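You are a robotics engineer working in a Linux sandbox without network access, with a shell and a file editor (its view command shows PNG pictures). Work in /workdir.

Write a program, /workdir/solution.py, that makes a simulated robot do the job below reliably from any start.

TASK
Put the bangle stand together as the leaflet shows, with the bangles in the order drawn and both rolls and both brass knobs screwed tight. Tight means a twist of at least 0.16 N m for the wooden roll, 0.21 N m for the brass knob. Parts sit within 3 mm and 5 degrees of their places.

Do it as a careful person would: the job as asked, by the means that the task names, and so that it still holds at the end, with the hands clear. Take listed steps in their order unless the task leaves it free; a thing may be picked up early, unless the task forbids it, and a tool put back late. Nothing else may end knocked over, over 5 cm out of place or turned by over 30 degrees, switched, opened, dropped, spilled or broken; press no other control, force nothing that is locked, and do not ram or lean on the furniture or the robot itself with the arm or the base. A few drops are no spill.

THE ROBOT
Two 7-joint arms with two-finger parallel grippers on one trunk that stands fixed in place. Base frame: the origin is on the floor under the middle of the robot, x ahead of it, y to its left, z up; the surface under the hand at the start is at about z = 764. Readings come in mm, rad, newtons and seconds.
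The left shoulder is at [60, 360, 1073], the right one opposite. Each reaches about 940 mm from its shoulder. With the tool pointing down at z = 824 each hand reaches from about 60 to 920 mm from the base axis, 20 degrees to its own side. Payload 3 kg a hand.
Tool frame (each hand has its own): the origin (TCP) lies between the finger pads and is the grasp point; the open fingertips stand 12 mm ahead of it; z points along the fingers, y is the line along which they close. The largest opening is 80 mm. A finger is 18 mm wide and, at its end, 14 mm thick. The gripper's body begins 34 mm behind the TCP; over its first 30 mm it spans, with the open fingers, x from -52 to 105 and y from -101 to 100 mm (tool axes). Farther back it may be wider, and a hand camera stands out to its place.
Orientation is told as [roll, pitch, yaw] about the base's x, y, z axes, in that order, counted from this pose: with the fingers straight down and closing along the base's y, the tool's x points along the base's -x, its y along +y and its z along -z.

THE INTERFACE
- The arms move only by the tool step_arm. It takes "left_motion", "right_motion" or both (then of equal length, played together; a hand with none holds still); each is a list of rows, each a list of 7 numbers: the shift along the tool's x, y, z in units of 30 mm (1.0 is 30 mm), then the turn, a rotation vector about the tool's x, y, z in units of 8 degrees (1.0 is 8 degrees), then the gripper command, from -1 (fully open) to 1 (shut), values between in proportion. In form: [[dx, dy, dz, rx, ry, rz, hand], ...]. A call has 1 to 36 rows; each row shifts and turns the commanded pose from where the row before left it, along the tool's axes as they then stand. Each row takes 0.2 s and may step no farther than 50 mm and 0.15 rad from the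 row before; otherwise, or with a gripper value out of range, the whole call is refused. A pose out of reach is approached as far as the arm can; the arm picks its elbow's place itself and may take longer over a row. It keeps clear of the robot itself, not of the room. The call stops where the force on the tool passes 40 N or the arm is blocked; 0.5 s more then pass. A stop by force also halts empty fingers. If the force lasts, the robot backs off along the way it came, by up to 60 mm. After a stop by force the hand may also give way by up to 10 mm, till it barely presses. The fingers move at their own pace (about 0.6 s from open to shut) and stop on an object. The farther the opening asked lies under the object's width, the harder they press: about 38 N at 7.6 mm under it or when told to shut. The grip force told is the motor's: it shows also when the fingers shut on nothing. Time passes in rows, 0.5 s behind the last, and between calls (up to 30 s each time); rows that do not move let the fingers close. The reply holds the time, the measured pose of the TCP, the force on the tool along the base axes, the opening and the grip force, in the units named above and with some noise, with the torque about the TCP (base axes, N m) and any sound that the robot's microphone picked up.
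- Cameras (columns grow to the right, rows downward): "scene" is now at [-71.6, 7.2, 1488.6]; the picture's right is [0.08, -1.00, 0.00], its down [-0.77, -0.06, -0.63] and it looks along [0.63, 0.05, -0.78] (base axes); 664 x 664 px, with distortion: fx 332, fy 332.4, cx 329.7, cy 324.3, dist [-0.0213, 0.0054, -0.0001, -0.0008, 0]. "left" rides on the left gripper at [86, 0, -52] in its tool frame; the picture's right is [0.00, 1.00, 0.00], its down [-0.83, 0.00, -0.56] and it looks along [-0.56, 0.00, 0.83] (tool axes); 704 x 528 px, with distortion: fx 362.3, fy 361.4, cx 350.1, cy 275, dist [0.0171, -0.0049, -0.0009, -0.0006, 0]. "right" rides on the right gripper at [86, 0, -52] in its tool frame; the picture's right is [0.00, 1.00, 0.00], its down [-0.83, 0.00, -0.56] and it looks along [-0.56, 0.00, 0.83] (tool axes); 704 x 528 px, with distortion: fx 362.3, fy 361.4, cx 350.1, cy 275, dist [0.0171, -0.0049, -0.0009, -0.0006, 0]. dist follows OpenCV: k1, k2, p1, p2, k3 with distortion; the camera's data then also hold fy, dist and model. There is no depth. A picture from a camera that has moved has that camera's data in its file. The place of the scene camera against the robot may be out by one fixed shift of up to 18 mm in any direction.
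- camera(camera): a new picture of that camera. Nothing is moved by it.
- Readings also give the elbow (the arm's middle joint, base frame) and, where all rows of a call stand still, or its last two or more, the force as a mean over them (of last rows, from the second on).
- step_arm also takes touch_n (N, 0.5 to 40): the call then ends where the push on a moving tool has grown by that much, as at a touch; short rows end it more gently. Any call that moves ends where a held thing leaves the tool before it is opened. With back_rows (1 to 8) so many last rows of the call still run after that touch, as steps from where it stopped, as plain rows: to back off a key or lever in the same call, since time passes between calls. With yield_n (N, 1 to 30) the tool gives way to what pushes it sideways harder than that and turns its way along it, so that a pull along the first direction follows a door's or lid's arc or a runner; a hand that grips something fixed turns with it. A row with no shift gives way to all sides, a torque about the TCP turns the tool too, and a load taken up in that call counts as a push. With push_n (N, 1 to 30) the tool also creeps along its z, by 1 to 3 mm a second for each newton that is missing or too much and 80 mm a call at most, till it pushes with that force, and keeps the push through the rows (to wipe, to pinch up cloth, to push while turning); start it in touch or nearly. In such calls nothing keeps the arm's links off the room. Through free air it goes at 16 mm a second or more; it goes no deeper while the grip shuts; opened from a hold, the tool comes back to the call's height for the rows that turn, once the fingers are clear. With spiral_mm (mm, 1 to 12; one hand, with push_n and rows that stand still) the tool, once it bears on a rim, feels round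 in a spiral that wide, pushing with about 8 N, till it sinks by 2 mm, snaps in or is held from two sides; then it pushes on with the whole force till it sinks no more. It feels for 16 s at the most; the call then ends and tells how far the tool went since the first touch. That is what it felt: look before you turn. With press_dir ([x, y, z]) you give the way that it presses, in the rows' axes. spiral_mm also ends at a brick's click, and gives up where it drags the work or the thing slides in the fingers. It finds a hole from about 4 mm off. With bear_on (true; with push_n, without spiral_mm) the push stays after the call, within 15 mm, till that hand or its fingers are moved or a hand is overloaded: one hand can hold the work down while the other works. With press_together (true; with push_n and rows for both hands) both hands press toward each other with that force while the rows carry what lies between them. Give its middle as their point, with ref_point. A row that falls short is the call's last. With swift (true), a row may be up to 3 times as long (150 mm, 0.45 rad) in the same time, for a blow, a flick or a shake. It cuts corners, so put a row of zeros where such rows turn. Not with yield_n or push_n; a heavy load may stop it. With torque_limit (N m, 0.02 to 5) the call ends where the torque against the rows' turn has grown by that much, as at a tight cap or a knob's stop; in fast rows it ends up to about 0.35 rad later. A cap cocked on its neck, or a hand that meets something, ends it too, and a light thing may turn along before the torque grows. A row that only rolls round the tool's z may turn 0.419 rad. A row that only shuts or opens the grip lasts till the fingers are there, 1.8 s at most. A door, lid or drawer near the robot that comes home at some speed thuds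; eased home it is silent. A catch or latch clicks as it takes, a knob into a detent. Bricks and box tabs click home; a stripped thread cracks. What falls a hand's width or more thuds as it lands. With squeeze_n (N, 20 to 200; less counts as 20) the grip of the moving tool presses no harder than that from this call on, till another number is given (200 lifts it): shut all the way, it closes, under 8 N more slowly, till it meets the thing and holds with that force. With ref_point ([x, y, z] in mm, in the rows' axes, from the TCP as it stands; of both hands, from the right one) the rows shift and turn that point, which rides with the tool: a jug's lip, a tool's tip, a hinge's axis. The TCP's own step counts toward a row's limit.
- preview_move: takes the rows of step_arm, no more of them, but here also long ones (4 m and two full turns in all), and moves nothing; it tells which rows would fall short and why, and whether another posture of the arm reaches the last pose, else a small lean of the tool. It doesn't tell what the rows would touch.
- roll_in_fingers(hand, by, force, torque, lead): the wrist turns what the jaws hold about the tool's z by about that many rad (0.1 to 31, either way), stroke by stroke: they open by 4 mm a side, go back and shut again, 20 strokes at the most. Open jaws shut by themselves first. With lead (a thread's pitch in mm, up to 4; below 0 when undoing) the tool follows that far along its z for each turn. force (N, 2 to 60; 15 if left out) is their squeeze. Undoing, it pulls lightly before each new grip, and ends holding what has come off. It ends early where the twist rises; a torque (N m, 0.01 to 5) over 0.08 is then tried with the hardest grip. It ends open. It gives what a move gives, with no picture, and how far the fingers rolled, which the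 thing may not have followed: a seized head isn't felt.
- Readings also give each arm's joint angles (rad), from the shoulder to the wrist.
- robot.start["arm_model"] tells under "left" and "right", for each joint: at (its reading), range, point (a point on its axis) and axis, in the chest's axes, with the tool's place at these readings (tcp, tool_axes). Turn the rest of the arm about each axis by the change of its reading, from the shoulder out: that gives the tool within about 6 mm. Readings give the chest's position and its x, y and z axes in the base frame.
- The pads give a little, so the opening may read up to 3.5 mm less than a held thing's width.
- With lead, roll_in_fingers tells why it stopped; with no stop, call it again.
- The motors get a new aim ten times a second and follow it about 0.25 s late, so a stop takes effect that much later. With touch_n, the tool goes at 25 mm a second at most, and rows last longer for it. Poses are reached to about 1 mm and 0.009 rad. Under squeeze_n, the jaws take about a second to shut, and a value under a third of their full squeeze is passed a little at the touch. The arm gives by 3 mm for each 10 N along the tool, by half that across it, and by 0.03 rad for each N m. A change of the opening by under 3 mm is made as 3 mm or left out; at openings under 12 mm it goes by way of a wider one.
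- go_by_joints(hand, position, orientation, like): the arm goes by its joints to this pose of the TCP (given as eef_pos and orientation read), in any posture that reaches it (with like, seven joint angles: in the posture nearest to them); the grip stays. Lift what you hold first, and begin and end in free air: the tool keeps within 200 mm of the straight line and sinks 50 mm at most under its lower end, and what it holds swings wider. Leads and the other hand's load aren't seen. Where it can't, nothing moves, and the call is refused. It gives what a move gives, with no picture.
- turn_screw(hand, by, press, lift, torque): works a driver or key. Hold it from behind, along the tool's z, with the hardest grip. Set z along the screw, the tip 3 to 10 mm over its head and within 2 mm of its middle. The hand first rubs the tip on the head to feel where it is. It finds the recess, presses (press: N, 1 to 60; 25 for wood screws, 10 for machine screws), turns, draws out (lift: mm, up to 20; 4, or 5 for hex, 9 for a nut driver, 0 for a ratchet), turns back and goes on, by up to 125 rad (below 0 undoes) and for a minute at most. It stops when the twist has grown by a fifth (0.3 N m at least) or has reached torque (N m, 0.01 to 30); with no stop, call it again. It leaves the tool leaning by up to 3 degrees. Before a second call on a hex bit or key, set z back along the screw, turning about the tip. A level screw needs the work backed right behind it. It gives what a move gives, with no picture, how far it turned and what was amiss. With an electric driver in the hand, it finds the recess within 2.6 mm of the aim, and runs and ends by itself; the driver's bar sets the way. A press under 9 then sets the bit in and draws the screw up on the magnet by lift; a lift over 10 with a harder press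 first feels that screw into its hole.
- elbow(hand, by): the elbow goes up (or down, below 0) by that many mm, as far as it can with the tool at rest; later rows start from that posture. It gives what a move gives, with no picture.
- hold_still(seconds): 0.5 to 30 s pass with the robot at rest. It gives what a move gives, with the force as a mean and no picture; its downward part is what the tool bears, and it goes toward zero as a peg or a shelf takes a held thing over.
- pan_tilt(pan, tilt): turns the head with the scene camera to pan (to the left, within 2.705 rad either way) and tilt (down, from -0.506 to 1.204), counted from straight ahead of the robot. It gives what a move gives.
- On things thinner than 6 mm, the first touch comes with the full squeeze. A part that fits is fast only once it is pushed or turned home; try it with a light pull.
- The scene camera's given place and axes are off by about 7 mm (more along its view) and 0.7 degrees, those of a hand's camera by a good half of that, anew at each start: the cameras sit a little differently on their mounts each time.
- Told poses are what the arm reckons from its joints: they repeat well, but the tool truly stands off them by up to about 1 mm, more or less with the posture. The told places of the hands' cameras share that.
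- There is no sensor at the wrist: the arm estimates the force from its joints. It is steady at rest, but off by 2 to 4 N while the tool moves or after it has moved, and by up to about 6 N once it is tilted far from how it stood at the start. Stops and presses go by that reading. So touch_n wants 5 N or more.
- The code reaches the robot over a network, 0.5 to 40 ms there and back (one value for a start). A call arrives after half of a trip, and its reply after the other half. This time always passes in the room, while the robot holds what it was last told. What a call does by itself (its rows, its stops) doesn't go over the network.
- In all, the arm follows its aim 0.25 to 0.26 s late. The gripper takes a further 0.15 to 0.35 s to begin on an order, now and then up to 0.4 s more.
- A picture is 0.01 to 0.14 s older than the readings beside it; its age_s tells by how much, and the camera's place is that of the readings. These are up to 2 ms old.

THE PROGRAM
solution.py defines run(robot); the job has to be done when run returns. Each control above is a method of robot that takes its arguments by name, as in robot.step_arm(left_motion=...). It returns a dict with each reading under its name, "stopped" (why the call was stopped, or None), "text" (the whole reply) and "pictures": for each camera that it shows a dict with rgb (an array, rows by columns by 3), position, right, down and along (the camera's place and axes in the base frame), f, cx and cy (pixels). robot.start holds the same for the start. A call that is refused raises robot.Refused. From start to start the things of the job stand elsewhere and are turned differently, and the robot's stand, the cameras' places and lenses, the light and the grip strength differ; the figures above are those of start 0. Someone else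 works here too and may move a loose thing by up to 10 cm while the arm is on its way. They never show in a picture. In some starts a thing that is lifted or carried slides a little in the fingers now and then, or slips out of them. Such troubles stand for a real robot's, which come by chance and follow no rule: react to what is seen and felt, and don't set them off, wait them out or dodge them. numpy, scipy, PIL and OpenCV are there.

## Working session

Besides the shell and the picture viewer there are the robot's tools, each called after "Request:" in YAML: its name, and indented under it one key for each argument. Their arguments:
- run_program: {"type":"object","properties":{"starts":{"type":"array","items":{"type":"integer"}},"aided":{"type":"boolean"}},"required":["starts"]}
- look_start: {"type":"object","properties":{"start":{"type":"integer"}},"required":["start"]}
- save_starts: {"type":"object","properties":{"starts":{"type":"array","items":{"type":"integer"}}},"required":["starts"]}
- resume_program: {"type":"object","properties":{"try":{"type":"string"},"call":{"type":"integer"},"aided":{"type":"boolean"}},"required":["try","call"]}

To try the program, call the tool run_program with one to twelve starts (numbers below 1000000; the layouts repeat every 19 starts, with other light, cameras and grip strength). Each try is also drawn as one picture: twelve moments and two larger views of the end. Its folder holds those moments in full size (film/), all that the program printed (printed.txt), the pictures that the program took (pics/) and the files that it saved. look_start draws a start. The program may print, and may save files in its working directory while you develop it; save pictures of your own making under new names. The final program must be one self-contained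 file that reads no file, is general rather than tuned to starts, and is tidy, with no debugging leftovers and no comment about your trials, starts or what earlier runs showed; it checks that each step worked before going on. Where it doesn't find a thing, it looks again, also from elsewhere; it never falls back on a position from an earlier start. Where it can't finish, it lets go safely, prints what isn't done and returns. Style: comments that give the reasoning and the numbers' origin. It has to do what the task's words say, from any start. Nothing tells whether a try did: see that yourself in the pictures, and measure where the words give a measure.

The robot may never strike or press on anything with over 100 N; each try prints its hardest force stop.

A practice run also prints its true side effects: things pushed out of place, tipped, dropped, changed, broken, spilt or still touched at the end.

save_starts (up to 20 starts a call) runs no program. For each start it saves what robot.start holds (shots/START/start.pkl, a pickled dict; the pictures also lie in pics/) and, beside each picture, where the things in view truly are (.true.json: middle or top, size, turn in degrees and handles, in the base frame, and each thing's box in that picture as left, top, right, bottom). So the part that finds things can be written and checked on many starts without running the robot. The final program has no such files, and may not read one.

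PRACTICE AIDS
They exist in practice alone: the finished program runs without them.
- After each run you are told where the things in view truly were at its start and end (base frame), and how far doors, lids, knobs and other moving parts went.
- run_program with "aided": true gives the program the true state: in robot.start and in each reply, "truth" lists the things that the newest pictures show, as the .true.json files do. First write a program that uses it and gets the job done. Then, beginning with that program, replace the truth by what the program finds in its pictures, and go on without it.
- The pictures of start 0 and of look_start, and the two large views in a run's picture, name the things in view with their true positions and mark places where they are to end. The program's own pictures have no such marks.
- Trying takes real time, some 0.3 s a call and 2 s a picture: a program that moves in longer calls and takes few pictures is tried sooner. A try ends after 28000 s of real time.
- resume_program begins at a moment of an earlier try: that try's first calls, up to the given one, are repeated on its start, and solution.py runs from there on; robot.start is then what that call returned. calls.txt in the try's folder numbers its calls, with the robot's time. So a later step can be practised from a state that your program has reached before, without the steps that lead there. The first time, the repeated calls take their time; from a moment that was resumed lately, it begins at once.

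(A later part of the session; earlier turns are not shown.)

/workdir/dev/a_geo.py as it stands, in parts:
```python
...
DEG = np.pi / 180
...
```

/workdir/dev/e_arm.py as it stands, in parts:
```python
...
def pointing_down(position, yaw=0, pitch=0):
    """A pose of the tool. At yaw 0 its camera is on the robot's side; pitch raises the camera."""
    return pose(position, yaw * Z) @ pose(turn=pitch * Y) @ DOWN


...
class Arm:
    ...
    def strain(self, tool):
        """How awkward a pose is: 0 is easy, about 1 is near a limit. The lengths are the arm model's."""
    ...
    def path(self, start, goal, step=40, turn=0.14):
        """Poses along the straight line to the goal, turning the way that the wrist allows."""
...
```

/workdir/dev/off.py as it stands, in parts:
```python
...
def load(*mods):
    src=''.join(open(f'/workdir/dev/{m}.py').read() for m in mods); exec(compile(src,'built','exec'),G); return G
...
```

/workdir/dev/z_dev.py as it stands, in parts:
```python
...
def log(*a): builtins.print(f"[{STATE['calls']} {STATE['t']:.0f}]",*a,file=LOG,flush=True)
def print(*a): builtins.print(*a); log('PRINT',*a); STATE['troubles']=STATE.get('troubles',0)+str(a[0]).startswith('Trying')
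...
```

Request:
run_program:
  starts: [219,220,222,214]
  aided: true

```text
start 219: the program ran to its end; ended at 1405 s after 1062 calls; force stops 0; side effects: none; picture: runs/018_start219/film.png
truly, at the start (base frame, mm): bangle stand base middle [693.0, -26.0, 789.0], turned -89.0 degrees; top bar middle [813.0, -23.0, 779.0], turned -89.0 degrees; red bangle middle [712.0, -206.0, 780.0], turned -89.0 degrees; yellow bangle middle [612.0, 247.0, 780.0], turned -89.0 degrees; green bangle middle [593.0, -345.0, 780.0], turned 53.0 degrees; blue bangle middle [704.0, 154.0, 780.0], turned -89.0 degrees; white bangle middle [585.0, -188.0, 780.0], turned -69.0 degrees; purple bangle middle [707.0, 249.0, 780.0], turned -89.0 degrees; wooden roll middle [872.0, 16.0, 794.0], turned 146.0 degrees; wooden roll middle [795.0, 152.0, 794.0], turned 152.0 degrees; brass knob middle [797.0, 226.0, 783.0], turned -89.0 degrees; brass knob middle [809.0, -274.0, 783.0], turned -89.0 degrees; bangle stand kit board middle [728.0, -26.0, 768.0], turned -89.0 degrees
truly, at the end (base frame, mm): bangle stand base middle [700.0, -21.0, 789.0], turned -88.0 degrees; top bar middle [700.0, -22.0, 865.0], turned -89.0 degrees; red bangle middle [698.0, 37.0, 800.0], turned -53.0 degrees; yellow bangle middle [698.0, 36.0, 814.0], turned -157.0 degrees; green bangle middle [698.0, 36.0, 828.0], turned 149.0 degrees; blue bangle middle [701.0, -78.0, 800.0], turned -62.0 degrees; white bangle middle [701.0, -79.0, 814.0], turned 7.0 degrees; purple bangle middle [702.0, -79.0, 828.0], turned -164.0 degrees; wooden roll middle [702.0, -79.0, 838.0], turned -136.0 degrees; wooden roll middle [698.0, 37.0, 838.0], turned 64.0 degrees; brass knob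 middle [698.0, 37.0, 882.0], turned -35.0 degrees; brass knob middle [702.0, -79.0, 882.0], turned 98.0 degrees; yellow t-shirt middle [526.0, -678.0, 775.0], its own corners (two of the hem, then the upper outer ends) [[636.0, -650.0, 777.0], [635.0, -725.0, 772.0], [556.0, -744.0, 773.0], [555.0, -614.0, 775.0]], the middle of its top edge [638.0, -673.0, 773.0], 29% lying open
truly, parts that move: right tool box catch turns from 0 (shut) to 100 (open) degrees: 0 at the start, 0 to 0 on the way, 0 at the end
The left roll took a twist of 0.39 N m.
The right roll took a twist of 0.38 N m.
Trying again, as the fingers did not get the blue bangle.
The left knob took a twist of 0.40 N m.
The right knob took a twist of 0.51 N m.

start 220: the program crashed; ended at 605 s after 403 calls; force stops 0; side effects: bs blue on the floor; picture: runs/018_start220/film.png
truly, at the start (base frame, mm): bangle stand base middle [692.0, -28.0, 789.0], turned -89.0 degrees; top bar middle [812.0, -25.0, 779.0], turned -89.0 degrees; red bangle middle [711.0, -208.0, 780.0], turned -89.0 degrees; yellow bangle middle [611.0, 245.0, 780.0], turned -89.0 degrees; green bangle middle [538.0, -177.0, 776.0], turned 87.0 degrees; blue bangle middle [703.0, 152.0, 780.0], turned -89.0 degrees; white bangle middle [545.0, -285.0, 777.0], turned -78.0 degrees; purple bangle middle [706.0, 247.0, 780.0], turned -89.0 degrees; wooden roll middle [880.0, 109.0, 794.0], turned -33.0 degrees; wooden roll middle [845.0, -188.0, 794.0], turned -122.0 degrees; brass knob middle [797.0, 224.0, 783.0], turned -89.0 degrees; brass knob middle [808.0, -276.0, 783.0], turned -89.0 degrees; bangle stand kit board middle [727.0, -27.0, 768.0], turned -89.0 degrees
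truly, at the end (base frame, mm): bangle stand base middle [696.0, -27.0, 789.0], turned -90.0 degrees; top bar middle [813.0, -26.0, 779.0], turned -89.0 degrees; red bangle middle [697.0, 32.0, 800.0], turned -15.0 degrees; yellow bangle middle [612.0, 245.0, 780.0], turned -89.0 degrees; green bangle middle [538.0, -177.0, 776.0], turned 87.0 degrees; blue bangle middle [320.0, 328.0, 7.0], turned -49.0 degrees; white bangle middle [545.0, -285.0, 776.0], turned -78.0 degrees; purple bangle middle [707.0, 247.0, 780.0], turned -89.0 degrees; wooden roll middle [696.0, 31.0, 838.0], turned -139.0 degrees; wooden roll middle [696.0, -85.0, 838.0], turned 167.0 degrees; brass knob middle [798.0, 224.0, 783.0], turned -89.0 degrees; brass knob middle [809.0, -276.0, 783.0], turned -89.0 degrees; yellow t-shirt middle [527.0, -677.0, 775.0], its own corners (two of the hem, then the upper outer ends) [[636.0, -650.0, 777.0], [635.0, -725.0, 772.0], [556.0, -744.0, 773.0], [556.0, -614.0, 775.0]], the middle of its top edge [638.0, -673.0, 773.0], 29% lying open
truly, parts that move: right tool box catch turns from 0 (shut) to 100 (open) degrees: 0 at the start, 0 to 0 on the way, 0 at the end
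The left roll took a twist of 0.44 N m.
The right roll took a twist of 0.27 N m.
Trying again, as the fingers did not get the red bangle.
Trying again, as the blue bangle slipped out of the fingers.
Trying again, as the left arm fell short of a pose.
Trying again, as no blue bangle is in sight.
Trying again, as no blue bangle is in sight.
limit

start 222: the program ran to its end; ended at 1425 s after 1068 calls; force stops 0; side effects: none; picture: runs/018_start222/film.png
truly, at the start (base frame, mm): bangle stand base middle [532.0, -134.0, 789.0], turned -91.0 degrees; top bar middle [714.0, -100.0, 779.0], turned -96.0 degrees; red bangle middle [545.0, -314.0, 780.0], turned -91.0 degrees; yellow bangle middle [461.0, 142.0, 780.0], turned -91.0 degrees; green bangle middle [421.0, -406.0, 780.0], turned -132.0 degrees; blue bangle middle [549.0, 46.0, 780.0], turned -91.0 degrees; white bangle middle [407.0, -297.0, 780.0], turned 161.0 degrees; purple bangle middle [556.0, 141.0, 780.0], turned -91.0 degrees; wooden roll middle [651.0, 45.0, 794.0], turned 158.0 degrees; wooden roll middle [709.0, -355.0, 794.0], turned 98.0 degrees; brass knob middle [645.0, 115.0, 783.0], turned -91.0 degrees; brass knob middle [639.0, -385.0, 783.0], turned -91.0 degrees; bangle stand kit board middle [567.0, -134.0, 768.0], turned -91.0 degrees
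truly, at the end (base frame, mm): bangle stand base middle [535.0, -135.0, 789.0], turned -91.0 degrees; top bar middle [535.0, -134.0, 865.0], turned -91.0 degrees; red bangle middle [536.0, -78.0, 800.0], turned -137.0 degrees; yellow bangle middle [536.0, -78.0, 814.0], turned -73.0 degrees; green bangle middle [536.0, -78.0, 828.0], turned -132.0 degrees; blue bangle middle [534.0, -193.0, 800.0], turned -55.0 degrees; white bangle middle [535.0, -193.0, 814.0], turned -135.0 degrees; purple bangle middle [535.0, -193.0, 828.0], turned -54.0 degrees; wooden roll middle [536.0, -77.0, 838.0], turned 59.0 degrees; wooden roll middle [534.0, -193.0, 838.0], turned 38.0 degrees; brass knob middle [536.0, -77.0, 882.0], turned -59.0 degrees; brass knob middle [534.0, -193.0, 882.0], turned 95.0 degrees; clear screwdriver middle [583.0, 654.0, 770.0], turned -87.0 degrees; yellow t-shirt middle [377.0, -777.0, 775.0], its own corners (two of the hem, then the upper outer ends) [[486.0, -750.0, 777.0], [485.0, -825.0, 772.0], [406.0, -844.0, 773.0], [406.0, -714.0, 775.0]], the middle of its top edge [488.0, -773.0, 773.0], 29% lying open
The left roll took a twist of 0.37 N m.
The right roll took a twist of 0.54 N m.
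Trying again, as the right arm fell short of a pose.
The left knob took a twist of 0.38 N m.
The right knob took a twist of 0.39 N m.

start 214: the program ran to its end; ended at 1278 s after 975 calls; force stops 0; side effects: none; picture: runs/018_start214/film.png
truly, at the start (base frame, mm): bangle stand base middle [645.0, 20.0, 789.0], turned -90.0 degrees; top bar middle [783.0, 12.0, 779.0], turned -90.0 degrees; red bangle middle [660.0, -160.0, 780.0], turned -90.0 degrees; yellow bangle middle [570.0, 295.0, 780.0], turned -90.0 degrees; green bangle middle [460.0, -208.0, 771.0], turned -6.0 degrees; blue bangle middle [660.0, 200.0, 780.0], turned -90.0 degrees; white bangle middle [586.0, -280.0, 780.0], turned 133.0 degrees; purple bangle middle [665.0, 295.0, 780.0], turned -90.0 degrees; wooden roll middle [820.0, 157.0, 794.0], turned -30.0 degrees; wooden roll middle [921.0, -120.0, 785.0], turned -131.0 degrees; brass knob middle [755.0, 270.0, 783.0], turned -90.0 degrees; brass knob middle [755.0, -230.0, 783.0], turned -90.0 degrees; bangle stand kit board middle [680.0, 20.0, 768.0], turned -90.0 degrees; yellow t-shirt middle [477.0, -627.0, 775.0], its own corners (two of the hem, then the upper outer ends) [[586.0, -600.0, 777.0], [585.0, -675.0, 772.0], [506.0, -694.0, 773.0], [506.0, -564.0, 775.0]], the middle of its top edge [588.0, -623.0, 773.0], 29% lying open; right tool box catch middle [738.0, -627.0, 896.0], turned to 0.0 degrees (shut 0.0, open 100.0); rubber mallet middle [760.0, -450.0, 793.0], turned 6.0 degrees
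truly, at the end (base frame, mm): bangle stand base middle [650.0, 17.0, 789.0], turned -89.0 degrees; top bar middle [651.0, 17.0, 865.0], turned -90.0 degrees; red bangle middle [650.0, 75.0, 800.0], turned -48.0 degrees; yellow bangle middle [650.0, 75.0, 814.0], turned -154.0 degrees; green bangle middle [650.0, 75.0, 828.0], turned -41.0 degrees; blue bangle middle [651.0, -41.0, 800.0], turned -120.0 degrees; white bangle middle [651.0, -41.0, 814.0], turned -157.0 degrees; purple bangle middle [651.0, -41.0, 828.0], turned -177.0 degrees; wooden roll middle [650.0, 75.0, 838.0], turned -132.0 degrees; wooden roll middle [651.0, -41.0, 838.0], turned 25.0 degrees; brass knob middle [650.0, 75.0, 882.0], turned 59.0 degrees; brass knob middle [651.0, -41.0, 882.0], turned 107.0 degrees; yellow t-shirt middle [477.0, -627.0, 775.0], its own corners (two of the hem, then the upper outer ends) [[586.0, -600.0, 777.0], [585.0, -675.0, 772.0], [506.0, -694.0, 773.0], [506.0, -564.0, 775.0]], the middle of its top edge [588.0, -623.0, 773.0], 29% lying open
truly, parts that move: right tool box catch turns from 0 (shut) to 100 (open) degrees: 0 at the start, 0 to 0 on the way, 0 at the end
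The left roll took a twist of 0.33 N m.
The right roll took a twist of 0.27 N m.
The left knob took a twist of 0.42 N m.
The right knob took a twist of 0.40 N m.
```

```bash
cd /workdir/runs; grep -n "PRINT" 018_start220/log.txt 018_start222/log.txt | cut -c1-200; sh() { awk -v a=$2 -v b=$3 '{n=substr($1,2)+0} n>=a && n<=b' $1/log.txt | cut -c1-230; }; n=$(grep "blue bangle slipped" 018_start220/log.txt | sed 's/^\[\([0-9]*\).*/\1/'); sh 018_start220 $((n-16)) $((n+14))
```

```text
018_start220/log.txt:235:[165 253] PRINT The left roll took a twist of 0.44 N m.
018_start220/log.txt:407:[283 417] PRINT The right roll took a twist of 0.27 N m.
018_start220/log.txt:431:[297 434] PRINT Trying again, as the fingers did not get the red bangle.
018_start220/log.txt:525:[358 530] PRINT Trying again, as the blue bangle slipped out of the fingers.
018_start220/log.txt:531:[363 540] PRINT Trying again, as the left arm fell short of a pose.
018_start220/log.txt:555:[384 567] PRINT Trying again, as no blue bangle is in sight.
018_start220/log.txt:577:[403 605] PRINT Trying again, as no blue bangle is in sight.
018_start222/log.txt:239:[165 251] PRINT The left roll took a twist of 0.37 N m.
018_start222/log.txt:442:[301 430] PRINT The right roll took a twist of 0.54 N m.
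018_start222/log.txt:816:[526 681] PRINT Trying again, as the right arm fell short of a pose.
018_start222/log.txt:1289:[828 1108] PRINT The left knob took a twist of 0.38 N m.
018_start222/log.txt:1546:[976 1313] PRINT The right knob took a twist of 0.39 N m.
[342 510]    . r 13 8s {'touch_n': 8} [696.3, 31.8, 851.1] F [0.5, 0.9, -0.2] Tz 0.03 g 59.3 22.7 q [0.4, 0.9, 0.2, 1.3, -0.2, 1.0, -0.6]  
[342 510]  CAMEDOWN sunk 44.4 aim (0, 0) xy [-1.0, -0.6] red bangle@[696.1, 31.2, 844.0] lean0.4 err[-0.9, -0.8, -0.0] tilt0 yaw-15.0 | roll@[695.5, 30.9, 836.9] lean0.2 err[-0.5, -0.1, -1.1] tilt0 yaw-139.0
[343 510]    . r 1 2s  [696.3, 31.9, 851.3] F [0.5, 1.2, 0.2] Tz 0.04 g 70.3 0.2 q [0.4, 0.9, 0.2, 1.3, -0.2, 1.0, -0.6]  
[344 511]    . r 1 1s  [696.1, 32.0, 862.1] F [0.1, 0.4, -1.4] Tz -0.05 g 70.3 0.1 q [0.4, 0.9, 0.2, 1.3, -0.2, 1.0, -0.7]  
[345 512]    . r 1 1s  [697.7, 32.8, 904.4] F [0.2, 0.2, 0.2] Tz 0.03 g 70.3 0.1 q [0.4, 0.8, 0.2, 1.3, -0.2, 1.0, -0.7]  
[346 513]    . r 1 1s  [697.6, 33.2, 904.9] F [0.2, 0.3, 1.0] Tz 0.01 g 70.3 0.1 q [0.4, 0.8, 0.2, 1.3, -0.2, 1.0, -0.7]  
[347 513]   look 45 r[697.6, 33.2, 904.9] sw[0.0, -1.0] roll-0.03
[347 513]     fit1 base+roll+roll 0.72 moved[0.1, 0.1, -0.7] 0.2deg base@[695.9, -27.2, 788.3] lean0.2 err[-0.1, -0.2, -0.7] tilt0 yaw-90.0 hd0.1
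[347 513]     fit1 roll+roll 0.69 moved[-0.1, -0.2, 0.3] 0.0deg base@[695.8, -27.3, 788.6] lean0.2 err[-0.2, -0.3, -0.4] tilt0 yaw-90.0 hd0.1
[347 513]     fit1  0.72 moved[1.2, 1.1, 0.0] 0.0deg bangle@[696.9, 31.7, 799.4] lean0.2 err[-0.1, -0.3, -0.6] tilt0 yaw-15.0 
[347 513]   SEATED red bangle [1.2, 1.1, 0.0] true [1.0, 1.0]
[347 513]  ONSTAND red bangle [1.2, 1.1, 0.0] lean0.0 screwed25.33
[347 513] DONE base@[695.8, -27.3, 788.6] lean0.2 err[-0.2, -0.3, -0.4] tilt0 yaw-90.0 | red bangle@[695.7, 30.7, 799.4] lean0.2 err[-1.3, -1.3, -0.6] tilt0 yaw-15.0
[347 513] STEP blue bangle right real 1536
[348 517]    . r 15 6s  [330.7, -478.7, 1081.3] F [0.3, 1.0, 1.1] Tz -0.05 g 70.3 0.0 q [-0.2, -0.9, -0.2, 2.8, -0.1, 1.2, -0.3]  
[349 517]  direct blue bangle [704.0, 151.0, 780.0] l[704.3, 150.6, 788.1] sw[0.0, -0.0] roll0.33
[350 518]    . l 1 3s  [329.0, 479.6, 1080.7] F [1.5, -0.3, -0.5] Tz 0.05 g 69.9 0.0 q [-0.7, -0.9, 0.2, 2.8, 0.2, 1.2, -0.6]  
[351 522]    . l 13 6s  [703.2, 150.9, 868.2] F [1.8, -0.8, 1.3] Tz -0.07 g 69.9 0.1 q [-0.2, 0.7, 0.6, 1.7, -0.5, 0.9, -0.2]  
[352 522]    . l 1 1s  [703.1, 150.6, 867.7] F [2.1, -0.8, 1.0] Tz -0.07 g 69.9 0.1 q [-0.2, 0.7, 0.6, 1.7, -0.5, 0.9, -0.2]  
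[353 522]   look 46 l[703.1, 150.6, 867.7] sw[0.0, -0.0] roll0.34
[353 522]     fit1  0.69 moved[-0.0, 1.9, -0.8] 0.6deg bangle@[704.3, 152.5, 779.2] lean0.1 err[0.3, 0.5, -0.8] tilt0 yaw-89.0 
[353 522]     fit1  0.69 moved[0.2, -0.2, -3.5] 0.6deg bangle@[704.5, 152.3, 778.7] lean0.2 err[0.5, 0.3, -1.3] tilt0 yaw-89.0 
[353 522]     fit1  0.68 moved[0.2, 1.7, -1.5] 1.5deg bangle@[704.5, 152.3, 778.6] lean0.3 err[0.5, 0.3, -1.4] tilt0 yaw-89.0 
[353 522]     fit1  0.65 moved[-0.5, 1.3, -0.4] 0.6deg bangle@[707.1, 247.7, 779.6] lean0.2 err[0.1, 0.7, -0.4] tilt0 yaw-89.0 
[353 522]     fit1  0.67 moved[-0.1, -0.0, -2.8] 1.1deg bangle@[707.0, 247.7, 779.8] lean1.2 err[0.0, 0.7, -0.2] tilt0 yaw-89.0 
[353 522]     fit1  0.67 moved[-0.6, 1.3, -0.3] 1.2deg bangle@[707.0, 247.7, 779.8] lean1.2 err[0.0, 0.7, -0.2] tilt0 yaw-89.0 
[353 522]     fit1  0.67 moved[0.5, 1.8, -0.1] 0.1deg knob@[797.4, 224.6, 783.6] lean0.0 err[-0.6, 0.6, 0.6] tilt0 yaw-89.0 
[353 522]     fit1  0.17 moved[1.3, 0.1, 0.1] 0.0deg knob@[798.7, 224.7, 783.7] lean180.0 err[0.7, 0.7, 0.7] tilt0 yaw-89.0 
[353 522]     fit1  0.73 moved[1.5, 0.1, -5.0] 4.0deg knob@[798.9, 224.7, 781.6] lean4.0 err[0.9, 0.7, -1.4] tilt0 yaw-89.0 
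[353 522]     fit1  0.74 moved[2.2, 2.0, -2.1] 3.9deg knob@[799.1, 224.7, 781.5] lean3.9 err[1.1, 0.7, -1.5] tilt0 yaw-89.0 
[354 522]  direct blue bangle [704.0, 152.0, 779.0] l[704.3, 152.5, 787.5] sw[0.0, 0.0] roll0.32
[355 524]    . l 1 1s  [703.0, 152.0, 867.6] F [1.1, -1.5, 0.9] Tz -0.09 g 69.9 0.2 q [-0.2, 0.7, 0.6, 1.7, -0.5, 0.9, -0.2]  
[356 528]    . l 21 8s {'touch_n': 8} [703.3, 152.1, 787.0] F [0.9, -0.8, -0.2] Tz -0.05 g 69.9 0.1 q [-0.1, 0.9, 0.5, 1.6, -0.6, 0.8, -0.1]  
[357 530]    . l 1 2s  [703.2, 153.1, 787.2] F [0.8, -0.2, 0.2] Tz -0.07 g 57.6 23.2 q [-0.1, 0.9, 0.5, 1.6, -0.6, 0.8, -0.1]  
[358 530]    . l 2 3s  [703.1, 152.4, 823.1] F [1.1, 0.7, 0.7] Tz -0.01 g 58.0 0.3 q [-0.2, 0.8, 0.6, 1.7, -0.6, 0.8, -0.1]  
[358 530] PRINT Trying again, as the blue bangle slipped out of the fingers.
[359 534]    . l 13 9s  [328.8, 479.3, 1081.3] F [2.2, -0.6, -1.3] Tz -0.07 g 57.4 23.0 q [-0.7, -0.9, 0.3, 2.8, 0.2, 1.2, -0.6]  
[360 535]    . l 1 3s  [328.8, 479.4, 1081.2] F [2.2, 0.2, -0.9] Tz -0.04 g 80.0 0.1 q [-0.7, -0.9, 0.3, 2.8, 0.2, 1.2, -0.6]  ['heard: thud']
[361 538]    . l 12 8s  [676.3, 139.2, 1079.7] F [1.7, -0.2, -0.7] Tz 0.0 g 80.0 0.0 q [0.1, 1.1, 0.7, 0.4, -0.3, 2.2, 0.5]  ['left hand out of reach, approached as far as the arm can: row 12 (row 12: the arm is stretched; short b
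[362 539]    . l 1 2s  [676.1, 138.9, 1079.9] F [1.6, -0.6, -0.9] Tz 0.03 g 80.0 0.0 q [0.1, 1.0, 0.7, 0.5, -0.3, 2.2, 0.5]  ['left hand out of reach, approached as far as the arm can: row 1 (row 1: the arm is stretched; short by 
[363 540]    . l 1 2s  [675.9, 138.3, 1079.4] F [2.0, 0.4, -0.2] Tz -0.02 g 80.0 0.1 q [0.1, 1.0, 0.6, 0.5, -0.3, 2.2, 0.5]  ['left hand out of reach, approached as far as the arm can: row 1 (row 1: the arm is stretched; short by 
[363 540] PRINT Trying again, as the left arm fell short of a pose.
[364 544]    . l 11 6s  [328.7, 479.6, 1079.6] F [1.3, -0.5, -0.9] Tz -0.12 g 80.0 0.0 q [-0.7, -0.9, 0.3, 2.8, 0.2, 1.2, -0.6]  
[365 544]    . l 1 1s  [329.1, 479.5, 1079.7] F [1.3, -0.6, -1.1] Tz -0.12 g 80.0 0.0 q [-0.7, -0.9, 0.3, 2.8, 0.2, 1.2, -0.6]  
[366 547]    . l 11 5s  [671.9, 187.1, 1080.2] F [1.3, -0.9, 0.7] Tz -0.04 g 80.0 0.1 q [-0.1, 0.9, 0.7, 0.8, -0.3, 2.1, 0.5]  
[367 548]    . l 1 1s  [671.8, 186.8, 1079.8] F [1.9, -0.1, 0.9] Tz 0.07 g 80.0 0.1 q [-0.1, 0.9, 0.7, 0.8, -0.3, 2.1, 0.5]  
[368 548]   look 47 l[671.8, 186.8, 1079.8] sw[-0.0, 34.0] roll0.86
[369 549]    . l 4 2s  [700.4, 143.1, 1079.1] F [0.4, -0.5, 0.1] Tz -0.11 g 80.0 0.1 q [-0.2, 0.7, 0.8, 1.2, -0.4, 1.6, 0.5]  
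[370 550]    . l 1 1s  [700.5, 140.3, 1081.1] F [1.0, 0.6, -0.4] Tz -0.05 g 80.0 0.0 q [-0.2, 0.7, 0.8, 1.2, -0.4, 1.6, 0.5]  
[371 551]    . l 1 1s  [700.5, 140.3, 1081.1] F [1.0, 0.6, -0.4] Tz -0.05 g 80.0 0.0 q [-0.2, 0.7, 0.8, 1.2, -0.4, 1.6, 0.5]  
[372 551]   look 48 l[700.5, 140.3, 1081.1] sw[-0.0, 12.0] roll1.03
```

```bash
cd /workdir/runs; sh() { awk -v a=$2 -v b=$3 '{n=substr($1,2)+0} n>=a && n<=b' $1/log.txt | cut -c1-${4:-230}; }; for f in 01[0-8]_*/log.txt; do grep "slipped out" $f | while read l; do n=$(echo $l | sed 's/^\[\([0-9]*\).*/\1/'); echo "== $f $l"; sh $(dirname $f) $((n-1)) $((n+2)) | grep " \. " | sed 's/ q \[[^]]*\]//' | cut -c1-170; done; done; echo; sh 018_start222 520 528 420 | grep -v fit1
```

```text
== 010_start95/log.txt [186 276] PRINT Trying again, as the roll slipped out of the fingers.
[185 275]    . l 1 6s  [490.4, -91.6, 793.7] F [2.2, 1.6, 1.5] Tz -0.08 g 41.2 36.9  
[186 276]    . l 2 4s  [489.8, -91.5, 828.2] F [-0.3, 1.4, 0.5] Tz -0.03 g 25.4 0.0 stopped in row 2 (left hand): the held thing left the tool; the commanded pose is now 
[187 278]    . l 1 4s  [489.6, -91.2, 828.1] F [0.7, 2.7, 2.0] Tz -0.17 g 80.0 0.0  
[188 282]    . l 15 7s  [329.8, 479.3, 1079.1] F [-1.3, 0.4, 1.1] Tz -0.06 g 80.0 0.1  
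== 011_start23/log.txt [762 1122] PRINT Trying again, as the knob slipped out of the fingers.
[761 1120]    . r 1 3s  [519.5, -242.7, 788.1] F [0.2, 0.7, -0.4] Tz 0.11 g 27.0 36.8  
[762 1122]    . r 2 4s  [518.6, -243.2, 822.8] F [0.9, 1.0, -0.6] Tz 0.02 g 15.7 0.1 stopped in row 2 (right hand): the held thing left the tool; the commanded pose is no
[763 1125]    . r 9 4s  [329.8, -479.3, 1079.5] F [-0.3, 1.9, -1.1] Tz 0.12 g 15.7 0.0  
[764 1126]    . l 1 1s  [329.3, 480.2, 1080.8] F [1.1, -2.0, -1.2] Tz -0.09 g 80.0 0.1  
== 017_start210/log.txt [32 72] PRINT Trying again, as the roll slipped out of the fingers.
[31 71]    . l 1 4s  [670.2, 153.0, 792.7] F [-0.3, -1.7, 2.8] Tz -0.03 g 42.2 29.3  
[32 72]    . l 2 4s  [669.9, 153.7, 828.1] F [-1.8, -0.1, 2.1] Tz -0.16 g 30.0 0.1 stopped in row 2 (left hand): the held thing left the tool; the commanded pose is now t
[33 77]    . l 22 7s  [329.3, 480.2, 1079.9] F [-1.6, 0.3, 0.3] Tz -0.12 g 30.0 0.0  
[34 78]    . l 1 2s  [329.1, 480.3, 1080.0] F [-1.1, 0.9, 0.5] Tz -0.11 g 79.9 0.0  
== 017_start211/log.txt [52 100] PRINT Trying again, as the roll slipped out of the fingers.
[51 99]    . l 1 3s  [719.5, 102.9, 832.3] F [1.1, 0.0, 0.4] Tz -0.06 g 41.0 42.2  
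[52 100]    . l 2 4s  [719.2, 102.8, 867.4] F [1.4, 0.8, -2.3] Tz -0.05 g 30.0 0.1 stopped in row 2 (left hand): the held thing left the tool; the commanded pose is now t
[53 104]    . l 15 6s  [329.5, 480.4, 1079.4] F [1.8, -1.2, 0.2] Tz -0.13 g 30.0 0.0  
[54 105]    . l 1 1s  [329.5, 480.0, 1079.7] F [1.3, -1.2, -1.5] Tz -0.2 g 80.0 0.0  
== 017_start213/log.txt [388 543] PRINT Trying again, as the blue bangle slipped out of the fingers.
[387 542]    . l 4 4s  [629.7, 149.3, 918.4] F [-1.0, -2.5, -1.4] Tz 0.01 g 57.5 35.8  
[388 543]    . l 9 2s  [608.7, 74.5, 918.3] F [0.2, -1.1, 0.2] Tz -0.03 g 46.8 0.0 stopped in row 3 (left hand): the held thing left the tool; the commanded pose is now t
[389 546]    . l 12 4s  [329.6, 479.1, 1080.2] F [-1.4, -2.1, 0.2] Tz 0.07 g 46.8 0.1  
[390 547]    . l 1 1s  [329.4, 479.2, 1080.3] F [-1.1, -2.1, 0.2] Tz 0.06 g 79.7 0.1  
== 017_start213/log.txt [804 1070] PRINT Trying again, as the knob slipped out of the fingers.
[803 1067]    . r 2 4s  [654.5, -280.4, 822.7] F [0.7, -0.8, -2.8] Tz 0.0 g 27.2 36.1  
[804 1070]    . r 25 9s  [610.6, -206.4, 864.3] F [1.3, 0.8, -0.9] Tz -0.11 g 16.2 0.1 stopped in row 12 (right hand): the held thing left the tool; the commanded pose is
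[805 1074]    . r 12 6s  [331.0, -480.0, 1080.7] F [2.5, 0.6, -0.3] Tz -0.12 g 16.2 0.1  
[806 1076]    . l 1 3s  [330.0, 480.1, 1079.6] F [-0.3, -1.4, -1.1] Tz -0.02 g 79.7 0.1  
== 017_start213/log.txt [834 1124] PRINT Trying again, as the knob slipped out of the fingers.
[833 1122]    . r 2 3s  [617.2, -217.8, 857.4] F [2.0, -0.4, -2.7] Tz -0.07 g 26.4 36.2  
[834 1124]    . r 25 7s  [595.7, -181.6, 877.8] F [1.1, -1.0, -3.4] Tz -0.05 g 15.8 0.0 stopped in row 9 (right hand): the held thing left the tool; the commanded pose is
[835 1127]    . r 10 6s  [330.4, -480.7, 1079.8] F [1.8, 2.5, 1.0] Tz -0.01 g 15.8 0.0  
[836 1128]    . l 1 1s  [329.6, 479.3, 1079.0] F [-0.6, -1.8, 0.1] Tz -0.12 g 79.7 0.1  
== 018_start220/log.txt [358 530] PRINT Trying again, as the blue bangle slipped out of the fingers.
[357 530]    . l 1 2s  [703.2, 153.1, 787.2] F [0.8, -0.2, 0.2] Tz -0.07 g 57.6 23.2  
[358 530]    . l 2 3s  [703.1, 152.4, 823.1] F [1.1, 0.7, 0.7] Tz -0.01 g 58.0 0.3  
[359 534]    . l 13 9s  [328.8, 479.3, 1081.3] F [2.2, -0.6, -1.3] Tz -0.07 g 57.4 23.0  
[360 535]    . l 1 3s  [328.8, 479.4, 1081.2] F [2.2, 0.2, -0.9] Tz -0.04 g 80.0 0.1  ['heard: thud']

[520 674]    . r 1 1s  [534.2, -76.3, 905.1] F [0.1, 0.6, -1.9] Tz -0.06 g 70.1 0.0 q [2.5, -0.6, -2.0, 2.2, -0.7, 0.9, -0.3]  
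[521 675]    . r 1 1s  [533.7, -75.4, 905.1] F [-1.3, 0.7, -1.5] Tz -0.03 g 70.1 0.1 q [2.5, -0.6, -2.0, 2.2, -0.7, 0.9, -0.3]  
[522 675]   look 69 r[533.7, -75.4, 905.1] sw[1.0, 0.0] roll0.02
[522 675]   SEATED green bangle [0.6, 2.7, 0.0] true [0.1, 3.0]
[522 675]  ONSTAND green bangle [0.6, 2.7, 0.0] lean0.0 screwed25.21
[522 675]  PINCHPLAN [('right', -45), ('left', -135)]
[523 676]    . r 1 2s  [533.7, -75.5, 905.1] F [-1.3, 0.5, -1.6] Tz -0.03 g 80.0 0.1 q [2.5, -0.6, -2.0, 2.2, -0.7, 0.9, -0.3]  
[524 680]    . r 14 4s  [481.1, -26.5, 850.7] F [-0.3, 2.1, -1.2] Tz -0.19 g 80.0 0.1 q [2.9, -1.7, -1.6, 2.2, -2.4, 2.4, -0.6]  ['right hand out of reach, approached as far as the arm can: row 13 (row 13: joint 1, 2 at its end (1 is at the shoulder); short by 8.0 mm and 0.105 rad)']
[525 680]    . r 3 1s  [481.0, -27.4, 850.7] F [-0.2, 1.3, -1.2] Tz -0.09 g 80.0 0.1 q [2.9, -1.7, -1.6, 2.2, -2.4, 2.4, -0.6]  ['right hand out of reach, approached as far as the arm can: row 1 (row 1: joint 1, 2 at its end (1 is at the shoulder); short by 6.0 mm and 0.07 rad)']
[526 681]    . r 3 1s  [479.6, -28.6, 849.9] F [-1.1, 2.2, -1.6] Tz -0.16 g 80.0 0.1 q [2.9, -1.7, -1.6, 2.2, -2.4, 2.4, -0.6]  ['right hand out of reach, approached as far as the arm can: row 1 (row 1: joint 1, 2 at its end (1 is at the shoulder); short by 6.0 mm and 0.07 rad)']
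[526 681] PRINT Trying again, as the right arm fell short of a pose.
[527 686]    . r 22 6s  [330.7, -480.9, 1078.9] F [0.6, 1.6, -0.8] Tz -0.15 g 80.0 0.1 q [0.8, -1.4, -0.9, 2.7, -0.9, 1.7, 0.4]  
[528 688]    . l 1 2s  [329.1, 480.0, 1079.5] F [-1.0, -1.1, 0.0] Tz -0.01 g 80.0 0.0 q [0.1, -1.0, -0.5, 2.8, -0.4, 1.3, -0.0]  
```

```bash
cd /workdir/runs; for f in 01[3-8]_*/log.txt; do grep -E "out of reach|fall short" $f | grep -v preview | sed "s|^|$f |" | sed 's/ F \[.*Tz[^g]*g/ g/' | cut -c1-330 | head -4; done; echo; for d in 018_start219 018_start222 018_start214; do echo $d; grep -E " slide|SETDOWN| move " $d/log.txt | cut -c1-220; done
```

```text
018_start220/log.txt [361 538]    . l 12 8s  [676.3, 139.2, 1079.7] g 80.0 0.0 q [0.1, 1.1, 0.7, 0.4, -0.3, 2.2, 0.5]  ['left hand out of reach, approached as far as the arm can: row 12 (row 12: the arm is stretched; short by 34.0 mm and 0.035 rad)', 'heard: thud']
018_start220/log.txt [362 539]    . l 1 2s  [676.1, 138.9, 1079.9] g 80.0 0.0 q [0.1, 1.0, 0.7, 0.5, -0.3, 2.2, 0.5]  ['left hand out of reach, approached as far as the arm can: row 1 (row 1: the arm is stretched; short by 35.0 mm and 0.035 rad)']
018_start220/log.txt [363 540]    . l 1 2s  [675.9, 138.3, 1079.4] g 80.0 0.1 q [0.1, 1.0, 0.6, 0.5, -0.3, 2.2, 0.5]  ['left hand out of reach, approached as far as the arm can: row 1 (row 1: the arm is stretched; short by 34.0 mm and 0.035 rad)']
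018_start222/log.txt [524 680]    . r 14 4s  [481.1, -26.5, 850.7] g 80.0 0.1 q [2.9, -1.7, -1.6, 2.2, -2.4, 2.4, -0.6]  ['right hand out of reach, approached as far as the arm can: row 13 (row 13: joint 1, 2 at its end (1 is at the shoulder); short by 8.0 mm and 0.105 rad)']
018_start222/log.txt [525 680]    . r 3 1s  [481.0, -27.4, 850.7] g 80.0 0.1 q [2.9, -1.7, -1.6, 2.2, -2.4, 2.4, -0.6]  ['right hand out of reach, approached as far as the arm can: row 1 (row 1: joint 1, 2 at its end (1 is at the shoulder); short by 6.0 mm and 0.07 rad)']
018_start222/log.txt [526 681]    . r 3 1s  [479.6, -28.6, 849.9] g 80.0 0.1 q [2.9, -1.7, -1.6, 2.2, -2.4, 2.4, -0.6]  ['right hand out of reach, approached as far as the arm can: row 1 (row 1: joint 1, 2 at its end (1 is at the shoulder); short by 6.0 mm and 0.07 rad)']

018_start219
[22 31]  move roll [806.0, 145.0, 794.0] upright l[786.4, 140.0, 793.7] sw[-14.0, -26.0] roll0.46 (80, 42)
[25 65]  move roll [806.0, 146.0, 793.0] upright None None
[27 65]  move roll [806.0, 146.0, 793.0] lying l[803.4, 147.4, 793.1] sw[-7.0, -13.0] roll0.48 (53, 42)
[46 93]  SETDOWN l[510.8, 19.6, 863.2] sw[-15.0, -0.0] roll-0.37 roll@[511.9, 28.0, 785.0] lean90.0 err[-4.1, 0.0, -0.0] tilt90 yaw0.0
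[48 93]  move roll [512.0, 17.0, 785.0] upright l[511.9, 31.5, 785.0] sw[-30.0, -0.0] roll-0.66 (53, 42)
[51 96]  move roll [516.0, 16.0, 784.0] upright None None
[53 96]  move roll [516.0, 16.0, 784.0] lying l[516.3, 30.7, 787.5] sw[-0.0, 0.0] roll-0.16 (53, 42)
[69 120]  SETDOWN l[511.7, 32.0, 867.4] sw[1.0, 0.0] roll-0.15 roll@[512.5, 28.5, 785.0] lean90.0 err[-0.5, 0.5, -0.0] tilt90 yaw0.0
[71 120]  move roll [513.0, 17.0, 785.0] upright l[512.5, 32.0, 785.0] sw[-30.0, -0.0] roll-0.66 (53, 42)
[76 123]  move roll [513.0, 16.0, 784.0] upright l[512.7, 31.1, 784.1] sw[-30.0, -0.0] roll-0.67 (53, 42)
[91 144]  SETDOWN l[588.6, 135.6, 900.5] sw[52.0, -30.0] roll0.33 roll@[589.3, 135.7, 817.5] lean0.0 err[0.3, 0.7, 0.5] tilt0 yaw-108.0
[206 291]  move roll [881.0, 8.0, 794.0] upright l[866.7, 34.1, 793.7] sw[-17.0, -25.0] roll0.42 (80, 42)
[214 303]  move roll [884.0, 12.0, 793.0] upright l[862.3, 27.9, 792.6] sw[-17.0, -24.0] roll0.42 (53, 42)
[231 328]  SETDOWN l[591.7, 119.9, 912.8] sw[-42.0, 42.0] roll0.85 roll@[591.1, 119.4, 817.5] lean0.0 err[-0.9, -0.6, 0.5] tilt0 yaw57.0
[583 775]  move bar [814.0, -26.0, 779.0] upright None None
[585 785]  slide [814.0, -26.0, 779.0] r[819.9, -101.7, 800.6] sw[-7.0, -13.0] roll1.27 [-21.9, -55.9, 0.0]
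[590 793]  move bar [815.0, -24.0, 778.0] upright None None
[591 793]  slide [815.0, -24.0, 778.0] r[821.3, -94.2, 800.2] sw[7.0, -13.0] roll-0.54 [1.4, -60.0, 0.0]
[600 815]  move bar [816.0, -84.0, 778.0] upright r[817.5, -144.0, 787.6] sw[-0.0, -0.0] roll0.53 (43, 32)
[606 821]  move bar [818.0, -81.0, 778.0] upright r[819.0, -140.6, 787.5] sw[0.0, 0.0] roll0.52 (43, 32)
[622 842]  SETDOWN r[597.1, -256.3, 868.5] sw[0.0, -0.0] roll0.60 bar@[597.6, -195.0, 779.0] lean0.0 err[-0.4, 1.0, 0.0] tilt0 yaw-90.0
018_start222
[22 32]  move roll [662.0, 40.0, 794.0] upright r[652.9, 58.4, 794.4] sw[-17.0, -42.0] roll0.56 (80, 42)
[27 69]  move roll [662.0, 40.0, 793.0] upright r[653.4, 58.1, 793.4] sw[-17.0, -42.0] roll0.55 (80, 42)
[42 95]  SETDOWN r[644.0, 13.1, 900.9] sw[44.0, 0.0] roll0.98 roll@[644.9, 12.8, 817.5] lean0.0 err[0.9, 0.8, 0.5] tilt0 yaw-54.0
[167 251]  move roll [710.0, -366.0, 793.0] upright r[708.2, -351.1, 793.4] sw[-45.0, -6.0] roll-0.03 (53, 42)
[174 258]  move roll [721.0, -366.0, 793.0] upright r[719.3, -350.7, 793.4] sw[-45.0, -6.0] roll-0.04 (53, 42)
[188 280]  SETDOWN r[668.8, -270.1, 899.6] sw[43.0, 12.0] roll1.81 roll@[669.7, -272.0, 817.5] lean0.0 err[0.7, 1.0, 0.5] tilt0 yaw-46.0
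[667 876]  move bar [715.0, -100.0, 780.0] upright None None
[668 876]  slide [715.0, -100.0, 780.0] r[715.2, -99.7, 799.8] sw[0.0, -0.0] roll-1.16 [-46.8, -37.6, 0.0]
[672 890]  move bar [716.0, -99.0, 778.0] upright None None
[673 890]  slide [716.0, -99.0, 778.0] r[715.9, -99.3, 797.8] sw[0.0, -0.0] roll-1.16 [-46.6, -37.7, 0.0]
018_start214
[22 30]  move roll [825.0, 167.0, 794.0] upright l[817.9, 153.5, 793.7] sw[39.0, -22.0] roll-0.11 (53, 42)
[28 69]  move roll [826.0, 168.0, 794.0] upright l[818.6, 155.0, 793.6] sw[39.0, -22.0] roll-0.13 (53, 42)
[44 93]  SETDOWN l[544.9, -130.4, 900.3] sw[-44.0, -0.0] roll-0.65 roll@[545.6, -130.6, 817.5] lean0.0 err[0.6, -0.6, 0.5] tilt0 yaw81.0
[139 216]  move roll [932.0, -130.0, 785.0] upright None None
[144 224]  move roll [932.0, -130.0, 785.0] lying r[921.6, -142.0, 793.6] sw[45.0, -39.0] roll-2.59 (77, 66)
[148 232]  move roll [930.0, -128.0, 785.0] upright None None
[150 232]  move roll [930.0, -128.0, 785.0] lying r[919.8, -139.8, 794.0] sw[45.0, -40.0] roll-2.63 (77, 66)
[168 262]  SETDOWN r[540.1, -119.5, 889.2] sw[-1.0, -3.0] roll-1.02 roll@[544.5, -131.2, 794.0] lean90.0 err[1.5, -0.2, -0.0] tilt90 yaw15.0
[170 262]  move roll [542.0, -120.0, 794.0] upright r[545.4, -134.6, 794.0] sw[43.0, 12.0] roll-1.60 (53, 42)
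[176 269]  move roll [540.0, -120.0, 793.0] upright r[543.7, -134.8, 793.4] sw[44.0, 11.0] roll-1.61 (53, 42)
[191 295]  SETDOWN r[544.2, -84.5, 900.6] sw[42.0, 12.0] roll1.43 roll@[545.1, -85.0, 817.5] lean0.0 err[0.1, -0.0, 0.5] tilt0 yaw-85.0
[580 767]  move bar [783.0, 12.0, 778.0] upright l[782.7, 11.7, 789.4] sw[-15.0, -0.0] roll-0.61 (43, 32)
[588 773]  move bar [784.0, 13.0, 778.0] upright l[783.9, 12.7, 789.4] sw[-15.0, -0.0] roll-0.61 (43, 32)
[604 796]  SETDOWN l[543.5, 186.9, 869.3] sw[-15.0, -0.0] roll-0.74 bar@[544.3, 185.8, 779.0] lean0.0 err[0.3, -0.2, 0.0] tilt0 yaw-90.0
```

```bash
cd /workdir/runs; cat > /tmp/q.py <<'EOF'
import re,glob,sys,numpy as np
for f in sorted(glob.glob('/workdir/runs/01[78]_*/log.txt')):
    out=[]
    for h in 'lr':
        rows=[(int(m[1]),eval(m[2]),eval(m[3])) for l in open(f) for m in [re.match(r'\[(\d+) \d+\]    \. '+h+r' .*?(\[[-\d., ]+\]) F .* q (\[[-\d., ]+\])',l)] if m]
        q=np.array([r[2] for r in rows]); p=np.array([r[1] for r in rows]); n=np.array([r[0] for r in rows])
        rest=np.linalg.norm(np.abs(p)-[330,480,1080],axis=1)<10
        out.append(f"{h}: q1 {q[:,0].min():.1f}..{q[:,0].max():.1f} n>2:{(np.abs(q[:,0])>2).sum()} q3 {q[:,2].min():.1f}..{q[:,2].max():.1f} restq1 {q[rest,0].min():.1f}..{q[rest,0].max():.1f}")
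    print(f[14:26],' | '.join(out))
EOF
python3 /tmp/q.py; grep -E "^\[[0-9]+ [0-9]+\]    \. r" 018_start222/log.txt | awk '{n=substr($1,2)+0} n>=300 && n<=530' | sed -E 's/^(\[[0-9]+) [0-9]+\]    \. r [0-9]+ [0-9]+s +(\{[^}]*\} )?(\[[^]]*\]).* q (\[[^]]*\]).*/\1 \3 \4/' | awk 'NR%5==0' | head -40
```

```text
017_start210 l: q1 -2.0..0.7 n>2:0 q3 -0.3..2.4 restq1 -0.9..-0.1 | r: q1 -0.3..1.2 n>2:0 q3 -0.7..0.6 restq1 -0.2..0.4
017_start211 l: q1 -0.7..2.0 n>2:0 q3 -2.6..1.1 restq1 -0.7..2.0 | r: q1 -0.2..1.3 n>2:0 q3 -0.7..0.5 restq1 -0.2..0.4
017_start212 l: q1 -0.8..1.8 n>2:0 q3 -1.3..0.9 restq1 -0.8..0.4 | r: q1 -0.3..2.1 n>2:1 q3 -2.6..0.8 restq1 -0.2..2.1
017_start213 l: q1 -2.5..0.8 n>2:1 q3 -0.4..2.3 restq1 -2.5..0.0 | r: q1 -0.5..1.2 n>2:0 q3 -0.7..1.0 restq1 -0.3..0.4
018_start214 l: q1 -0.7..0.9 n>2:0 q3 -0.5..1.0 restq1 -0.7..0.2 | r: q1 -0.2..1.0 n>2:0 q3 -0.6..0.8 restq1 -0.2..0.3
018_start219 l: q1 -1.8..2.0 n>2:0 q3 -2.6..2.3 restq1 -0.6..2.0 | r: q1 -0.7..0.8 n>2:0 q3 -0.5..0.9 restq1 -0.7..0.1
018_start220 l: q1 -1.1..0.5 n>2:0 q3 -0.3..1.3 restq1 -0.8..-0.1 | r: q1 -0.2..0.7 n>2:0 q3 -0.4..0.5 restq1 -0.2..-0.1
018_start222 l: q1 -0.6..1.1 n>2:0 q3 -0.5..0.8 restq1 -0.6..0.2 | r: q1 -0.7..2.9 n>2:38 q3 -2.6..1.2 restq1 -0.2..2.1
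[306 [543.7, -313.2, 868.4] [-0.1, 0.2, 0.2, 2.4, -0.1, 0.5, -2.0]
[313 [545.3, -312.4, 822.1] [-0.1, 0.3, 0.1, 2.4, -0.1, 0.4, -1.9]
[319 [519.2, -69.5, 912.8] [0.3, 0.2, 0.3, 2.2, -0.1, 0.7, -0.7]
[326 [534.0, -73.1, 899.9] [0.3, 0.3, 0.3, 2.2, -0.1, 0.7, -0.7]
[331 [534.5, -73.2, 863.1] [0.3, 0.4, 0.3, 2.2, -0.2, 0.6, -0.7]
[337 [472.6, -15.2, 839.3] [0.9, 0.6, 0.2, 2.0, -1.2, 1.4, -0.5]
[343 [531.2, -71.7, 810.8] [0.8, 0.6, 0.1, 2.0, -1.4, 1.2, -0.5]
[350 [329.8, -479.3, 1079.2] [0.2, -1.0, -0.5, 2.8, -0.4, 1.3, -0.0]
[374 [550.5, 47.8, 867.7] [0.8, 0.5, -0.2, 1.9, 0.1, 0.7, 0.1]
[379 [520.4, -186.6, 918.5] [0.6, 0.1, -0.2, 2.4, 0.0, 0.6, -0.8]
[386 [535.8, -189.7, 914.1] [0.6, 0.1, -0.2, 2.4, 0.1, 0.6, -0.9]
[392 [535.9, -190.9, 899.5] [0.6, 0.2, -0.2, 2.4, 0.1, 0.6, -0.9]
[397 [537.5, -189.0, 904.6] [0.6, 0.1, -0.3, 2.4, 0.1, 0.6, -0.9]
[406 [461.1, 143.6, 868.8] [1.0, 0.5, -0.1, 1.9, 0.0, 0.7, -0.1]
[411 [518.6, -71.9, 915.6] [0.7, 0.2, -0.1, 2.2, 0.0, 0.7, -0.8]
[418 [534.2, -74.4, 916.3] [0.7, 0.2, -0.1, 2.2, 0.0, 0.7, -0.8]
[424 [534.3, -75.0, 866.5] [0.6, 0.3, -0.1, 2.2, 0.1, 0.6, -0.8]
[430 [473.1, -15.2, 839.8] [1.3, 0.6, -0.3, 2.1, -1.1, 1.2, -0.6]
[436 [529.9, -72.6, 810.2] [1.2, 0.7, -0.3, 2.1, -1.2, 1.1, -0.5]
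[441 [473.8, -15.6, 839.7] [1.3, 0.6, -0.3, 2.1, -1.1, 1.2, -0.6]
[467 [409.2, -294.6, 867.3] [1.1, -0.2, -1.1, 2.9, -0.5, 0.4, 0.5]
[472 [407.3, -296.6, 894.9] [1.1, -0.4, -1.1, 2.8, -0.6, 0.6, 0.6]
[479 [535.1, -192.2, 914.3] [2.2, -0.4, -1.9, 2.3, -0.6, 0.8, -0.4]
[485 [535.4, -193.0, 899.9] [2.2, -0.4, -1.9, 2.3, -0.6, 0.7, -0.4]
[490 [535.7, -192.5, 904.5] [2.2, -0.4, -1.9, 2.4, -0.6, 0.7, -0.4]
[499 [422.7, -405.5, 788.2] [1.8, -0.5, -2.2, 2.7, -1.1, 0.4, -0.6]
[504 [519.6, -73.9, 916.0] [2.6, -0.4, -2.0, 2.2, -0.6, 0.8, -0.4]
[512 [534.1, -76.6, 901.6] [2.6, -0.5, -2.1, 2.2, -0.6, 0.8, -0.4]
[517 [533.9, -76.1, 853.1] [2.7, -0.7, -2.1, 2.2, -0.8, 0.8, -0.2]
[523 [533.7, -75.5, 905.1] [2.5, -0.6, -2.0, 2.2, -0.7, 0.9, -0.3]
```

```bash
cd /workdir/dev && export OMP_NUM_THREADS=1 OPENBLAS_NUM_THREADS=1 && cat > /tmp/s.py <<'EOF'
import sys; sys.path.insert(0,'/workdir/dev')
from off import *
g=load('a_geo','b_shapes','c_fit','d_see','e_arm'); globals().update({k:v for k,v in g.items() if not k.startswith('__')})
a=Arm.__new__(Arm); a.side=1; a.shoulder=np.array([60,360,1073])
for p,pi in [((672,187,1080),34),((676,139,1080),34),((703,118,1080),34),((585,195,1080),34),((700,150,1080),12),((700,141,1080),12),((710,70,1080),12),((710,-40,1080),12),((542,10,1080),34)]:
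    print(p,pi,a.strain(pointing_down(p,0,pi*DEG)))
EOF
python3 /tmp/s.py; grep -h "look [1-4] " /workdir/runs/018_start2{19,22}/log.txt | head -8; grep -rn "elbow(" ex*.py lib*.py | head
```

```text
(672, 187, 1080) 34 0.9456630637058799
(676, 139, 1080) 34 inf
(703, 118, 1080) 34 inf
(585, 195, 1080) 34 0
(700, 150, 1080) 12 0.14788129613647852
(700, 141, 1080) 12 0.17556799988336383
(710, 70, 1080) 12 0.7326909293551612
(710, -40, 1080) 12 inf
(542, 10, 1080) 34 0.03197797360941553
[8 11]   look 1 l[585.0, 194.8, 1079.8] sw[-0.0, 34.0] roll0.87
[11 15]   look 2 l[700.1, 149.3, 1080.0] sw[0.0, 12.0] roll1.03
[16 23]   look 3 r[584.8, -234.5, 1079.9] sw[-0.0, 34.0] roll-0.86
[19 27]   look 4 r[700.1, -189.5, 1080.5] sw[-0.0, 12.0] roll-0.99
[8 11]   look 1 l[584.8, 194.4, 1079.1] sw[0.0, 34.0] roll0.87
[11 15]   look 2 l[700.0, 150.6, 1079.6] sw[-0.0, 12.0] roll1.02
[16 24]   look 3 r[584.6, -235.1, 1079.5] sw[-0.0, 34.0] roll-0.86
[19 28]   look 4 r[700.0, -190.2, 1080.0] sw[0.0, 12.0] roll-0.98
```

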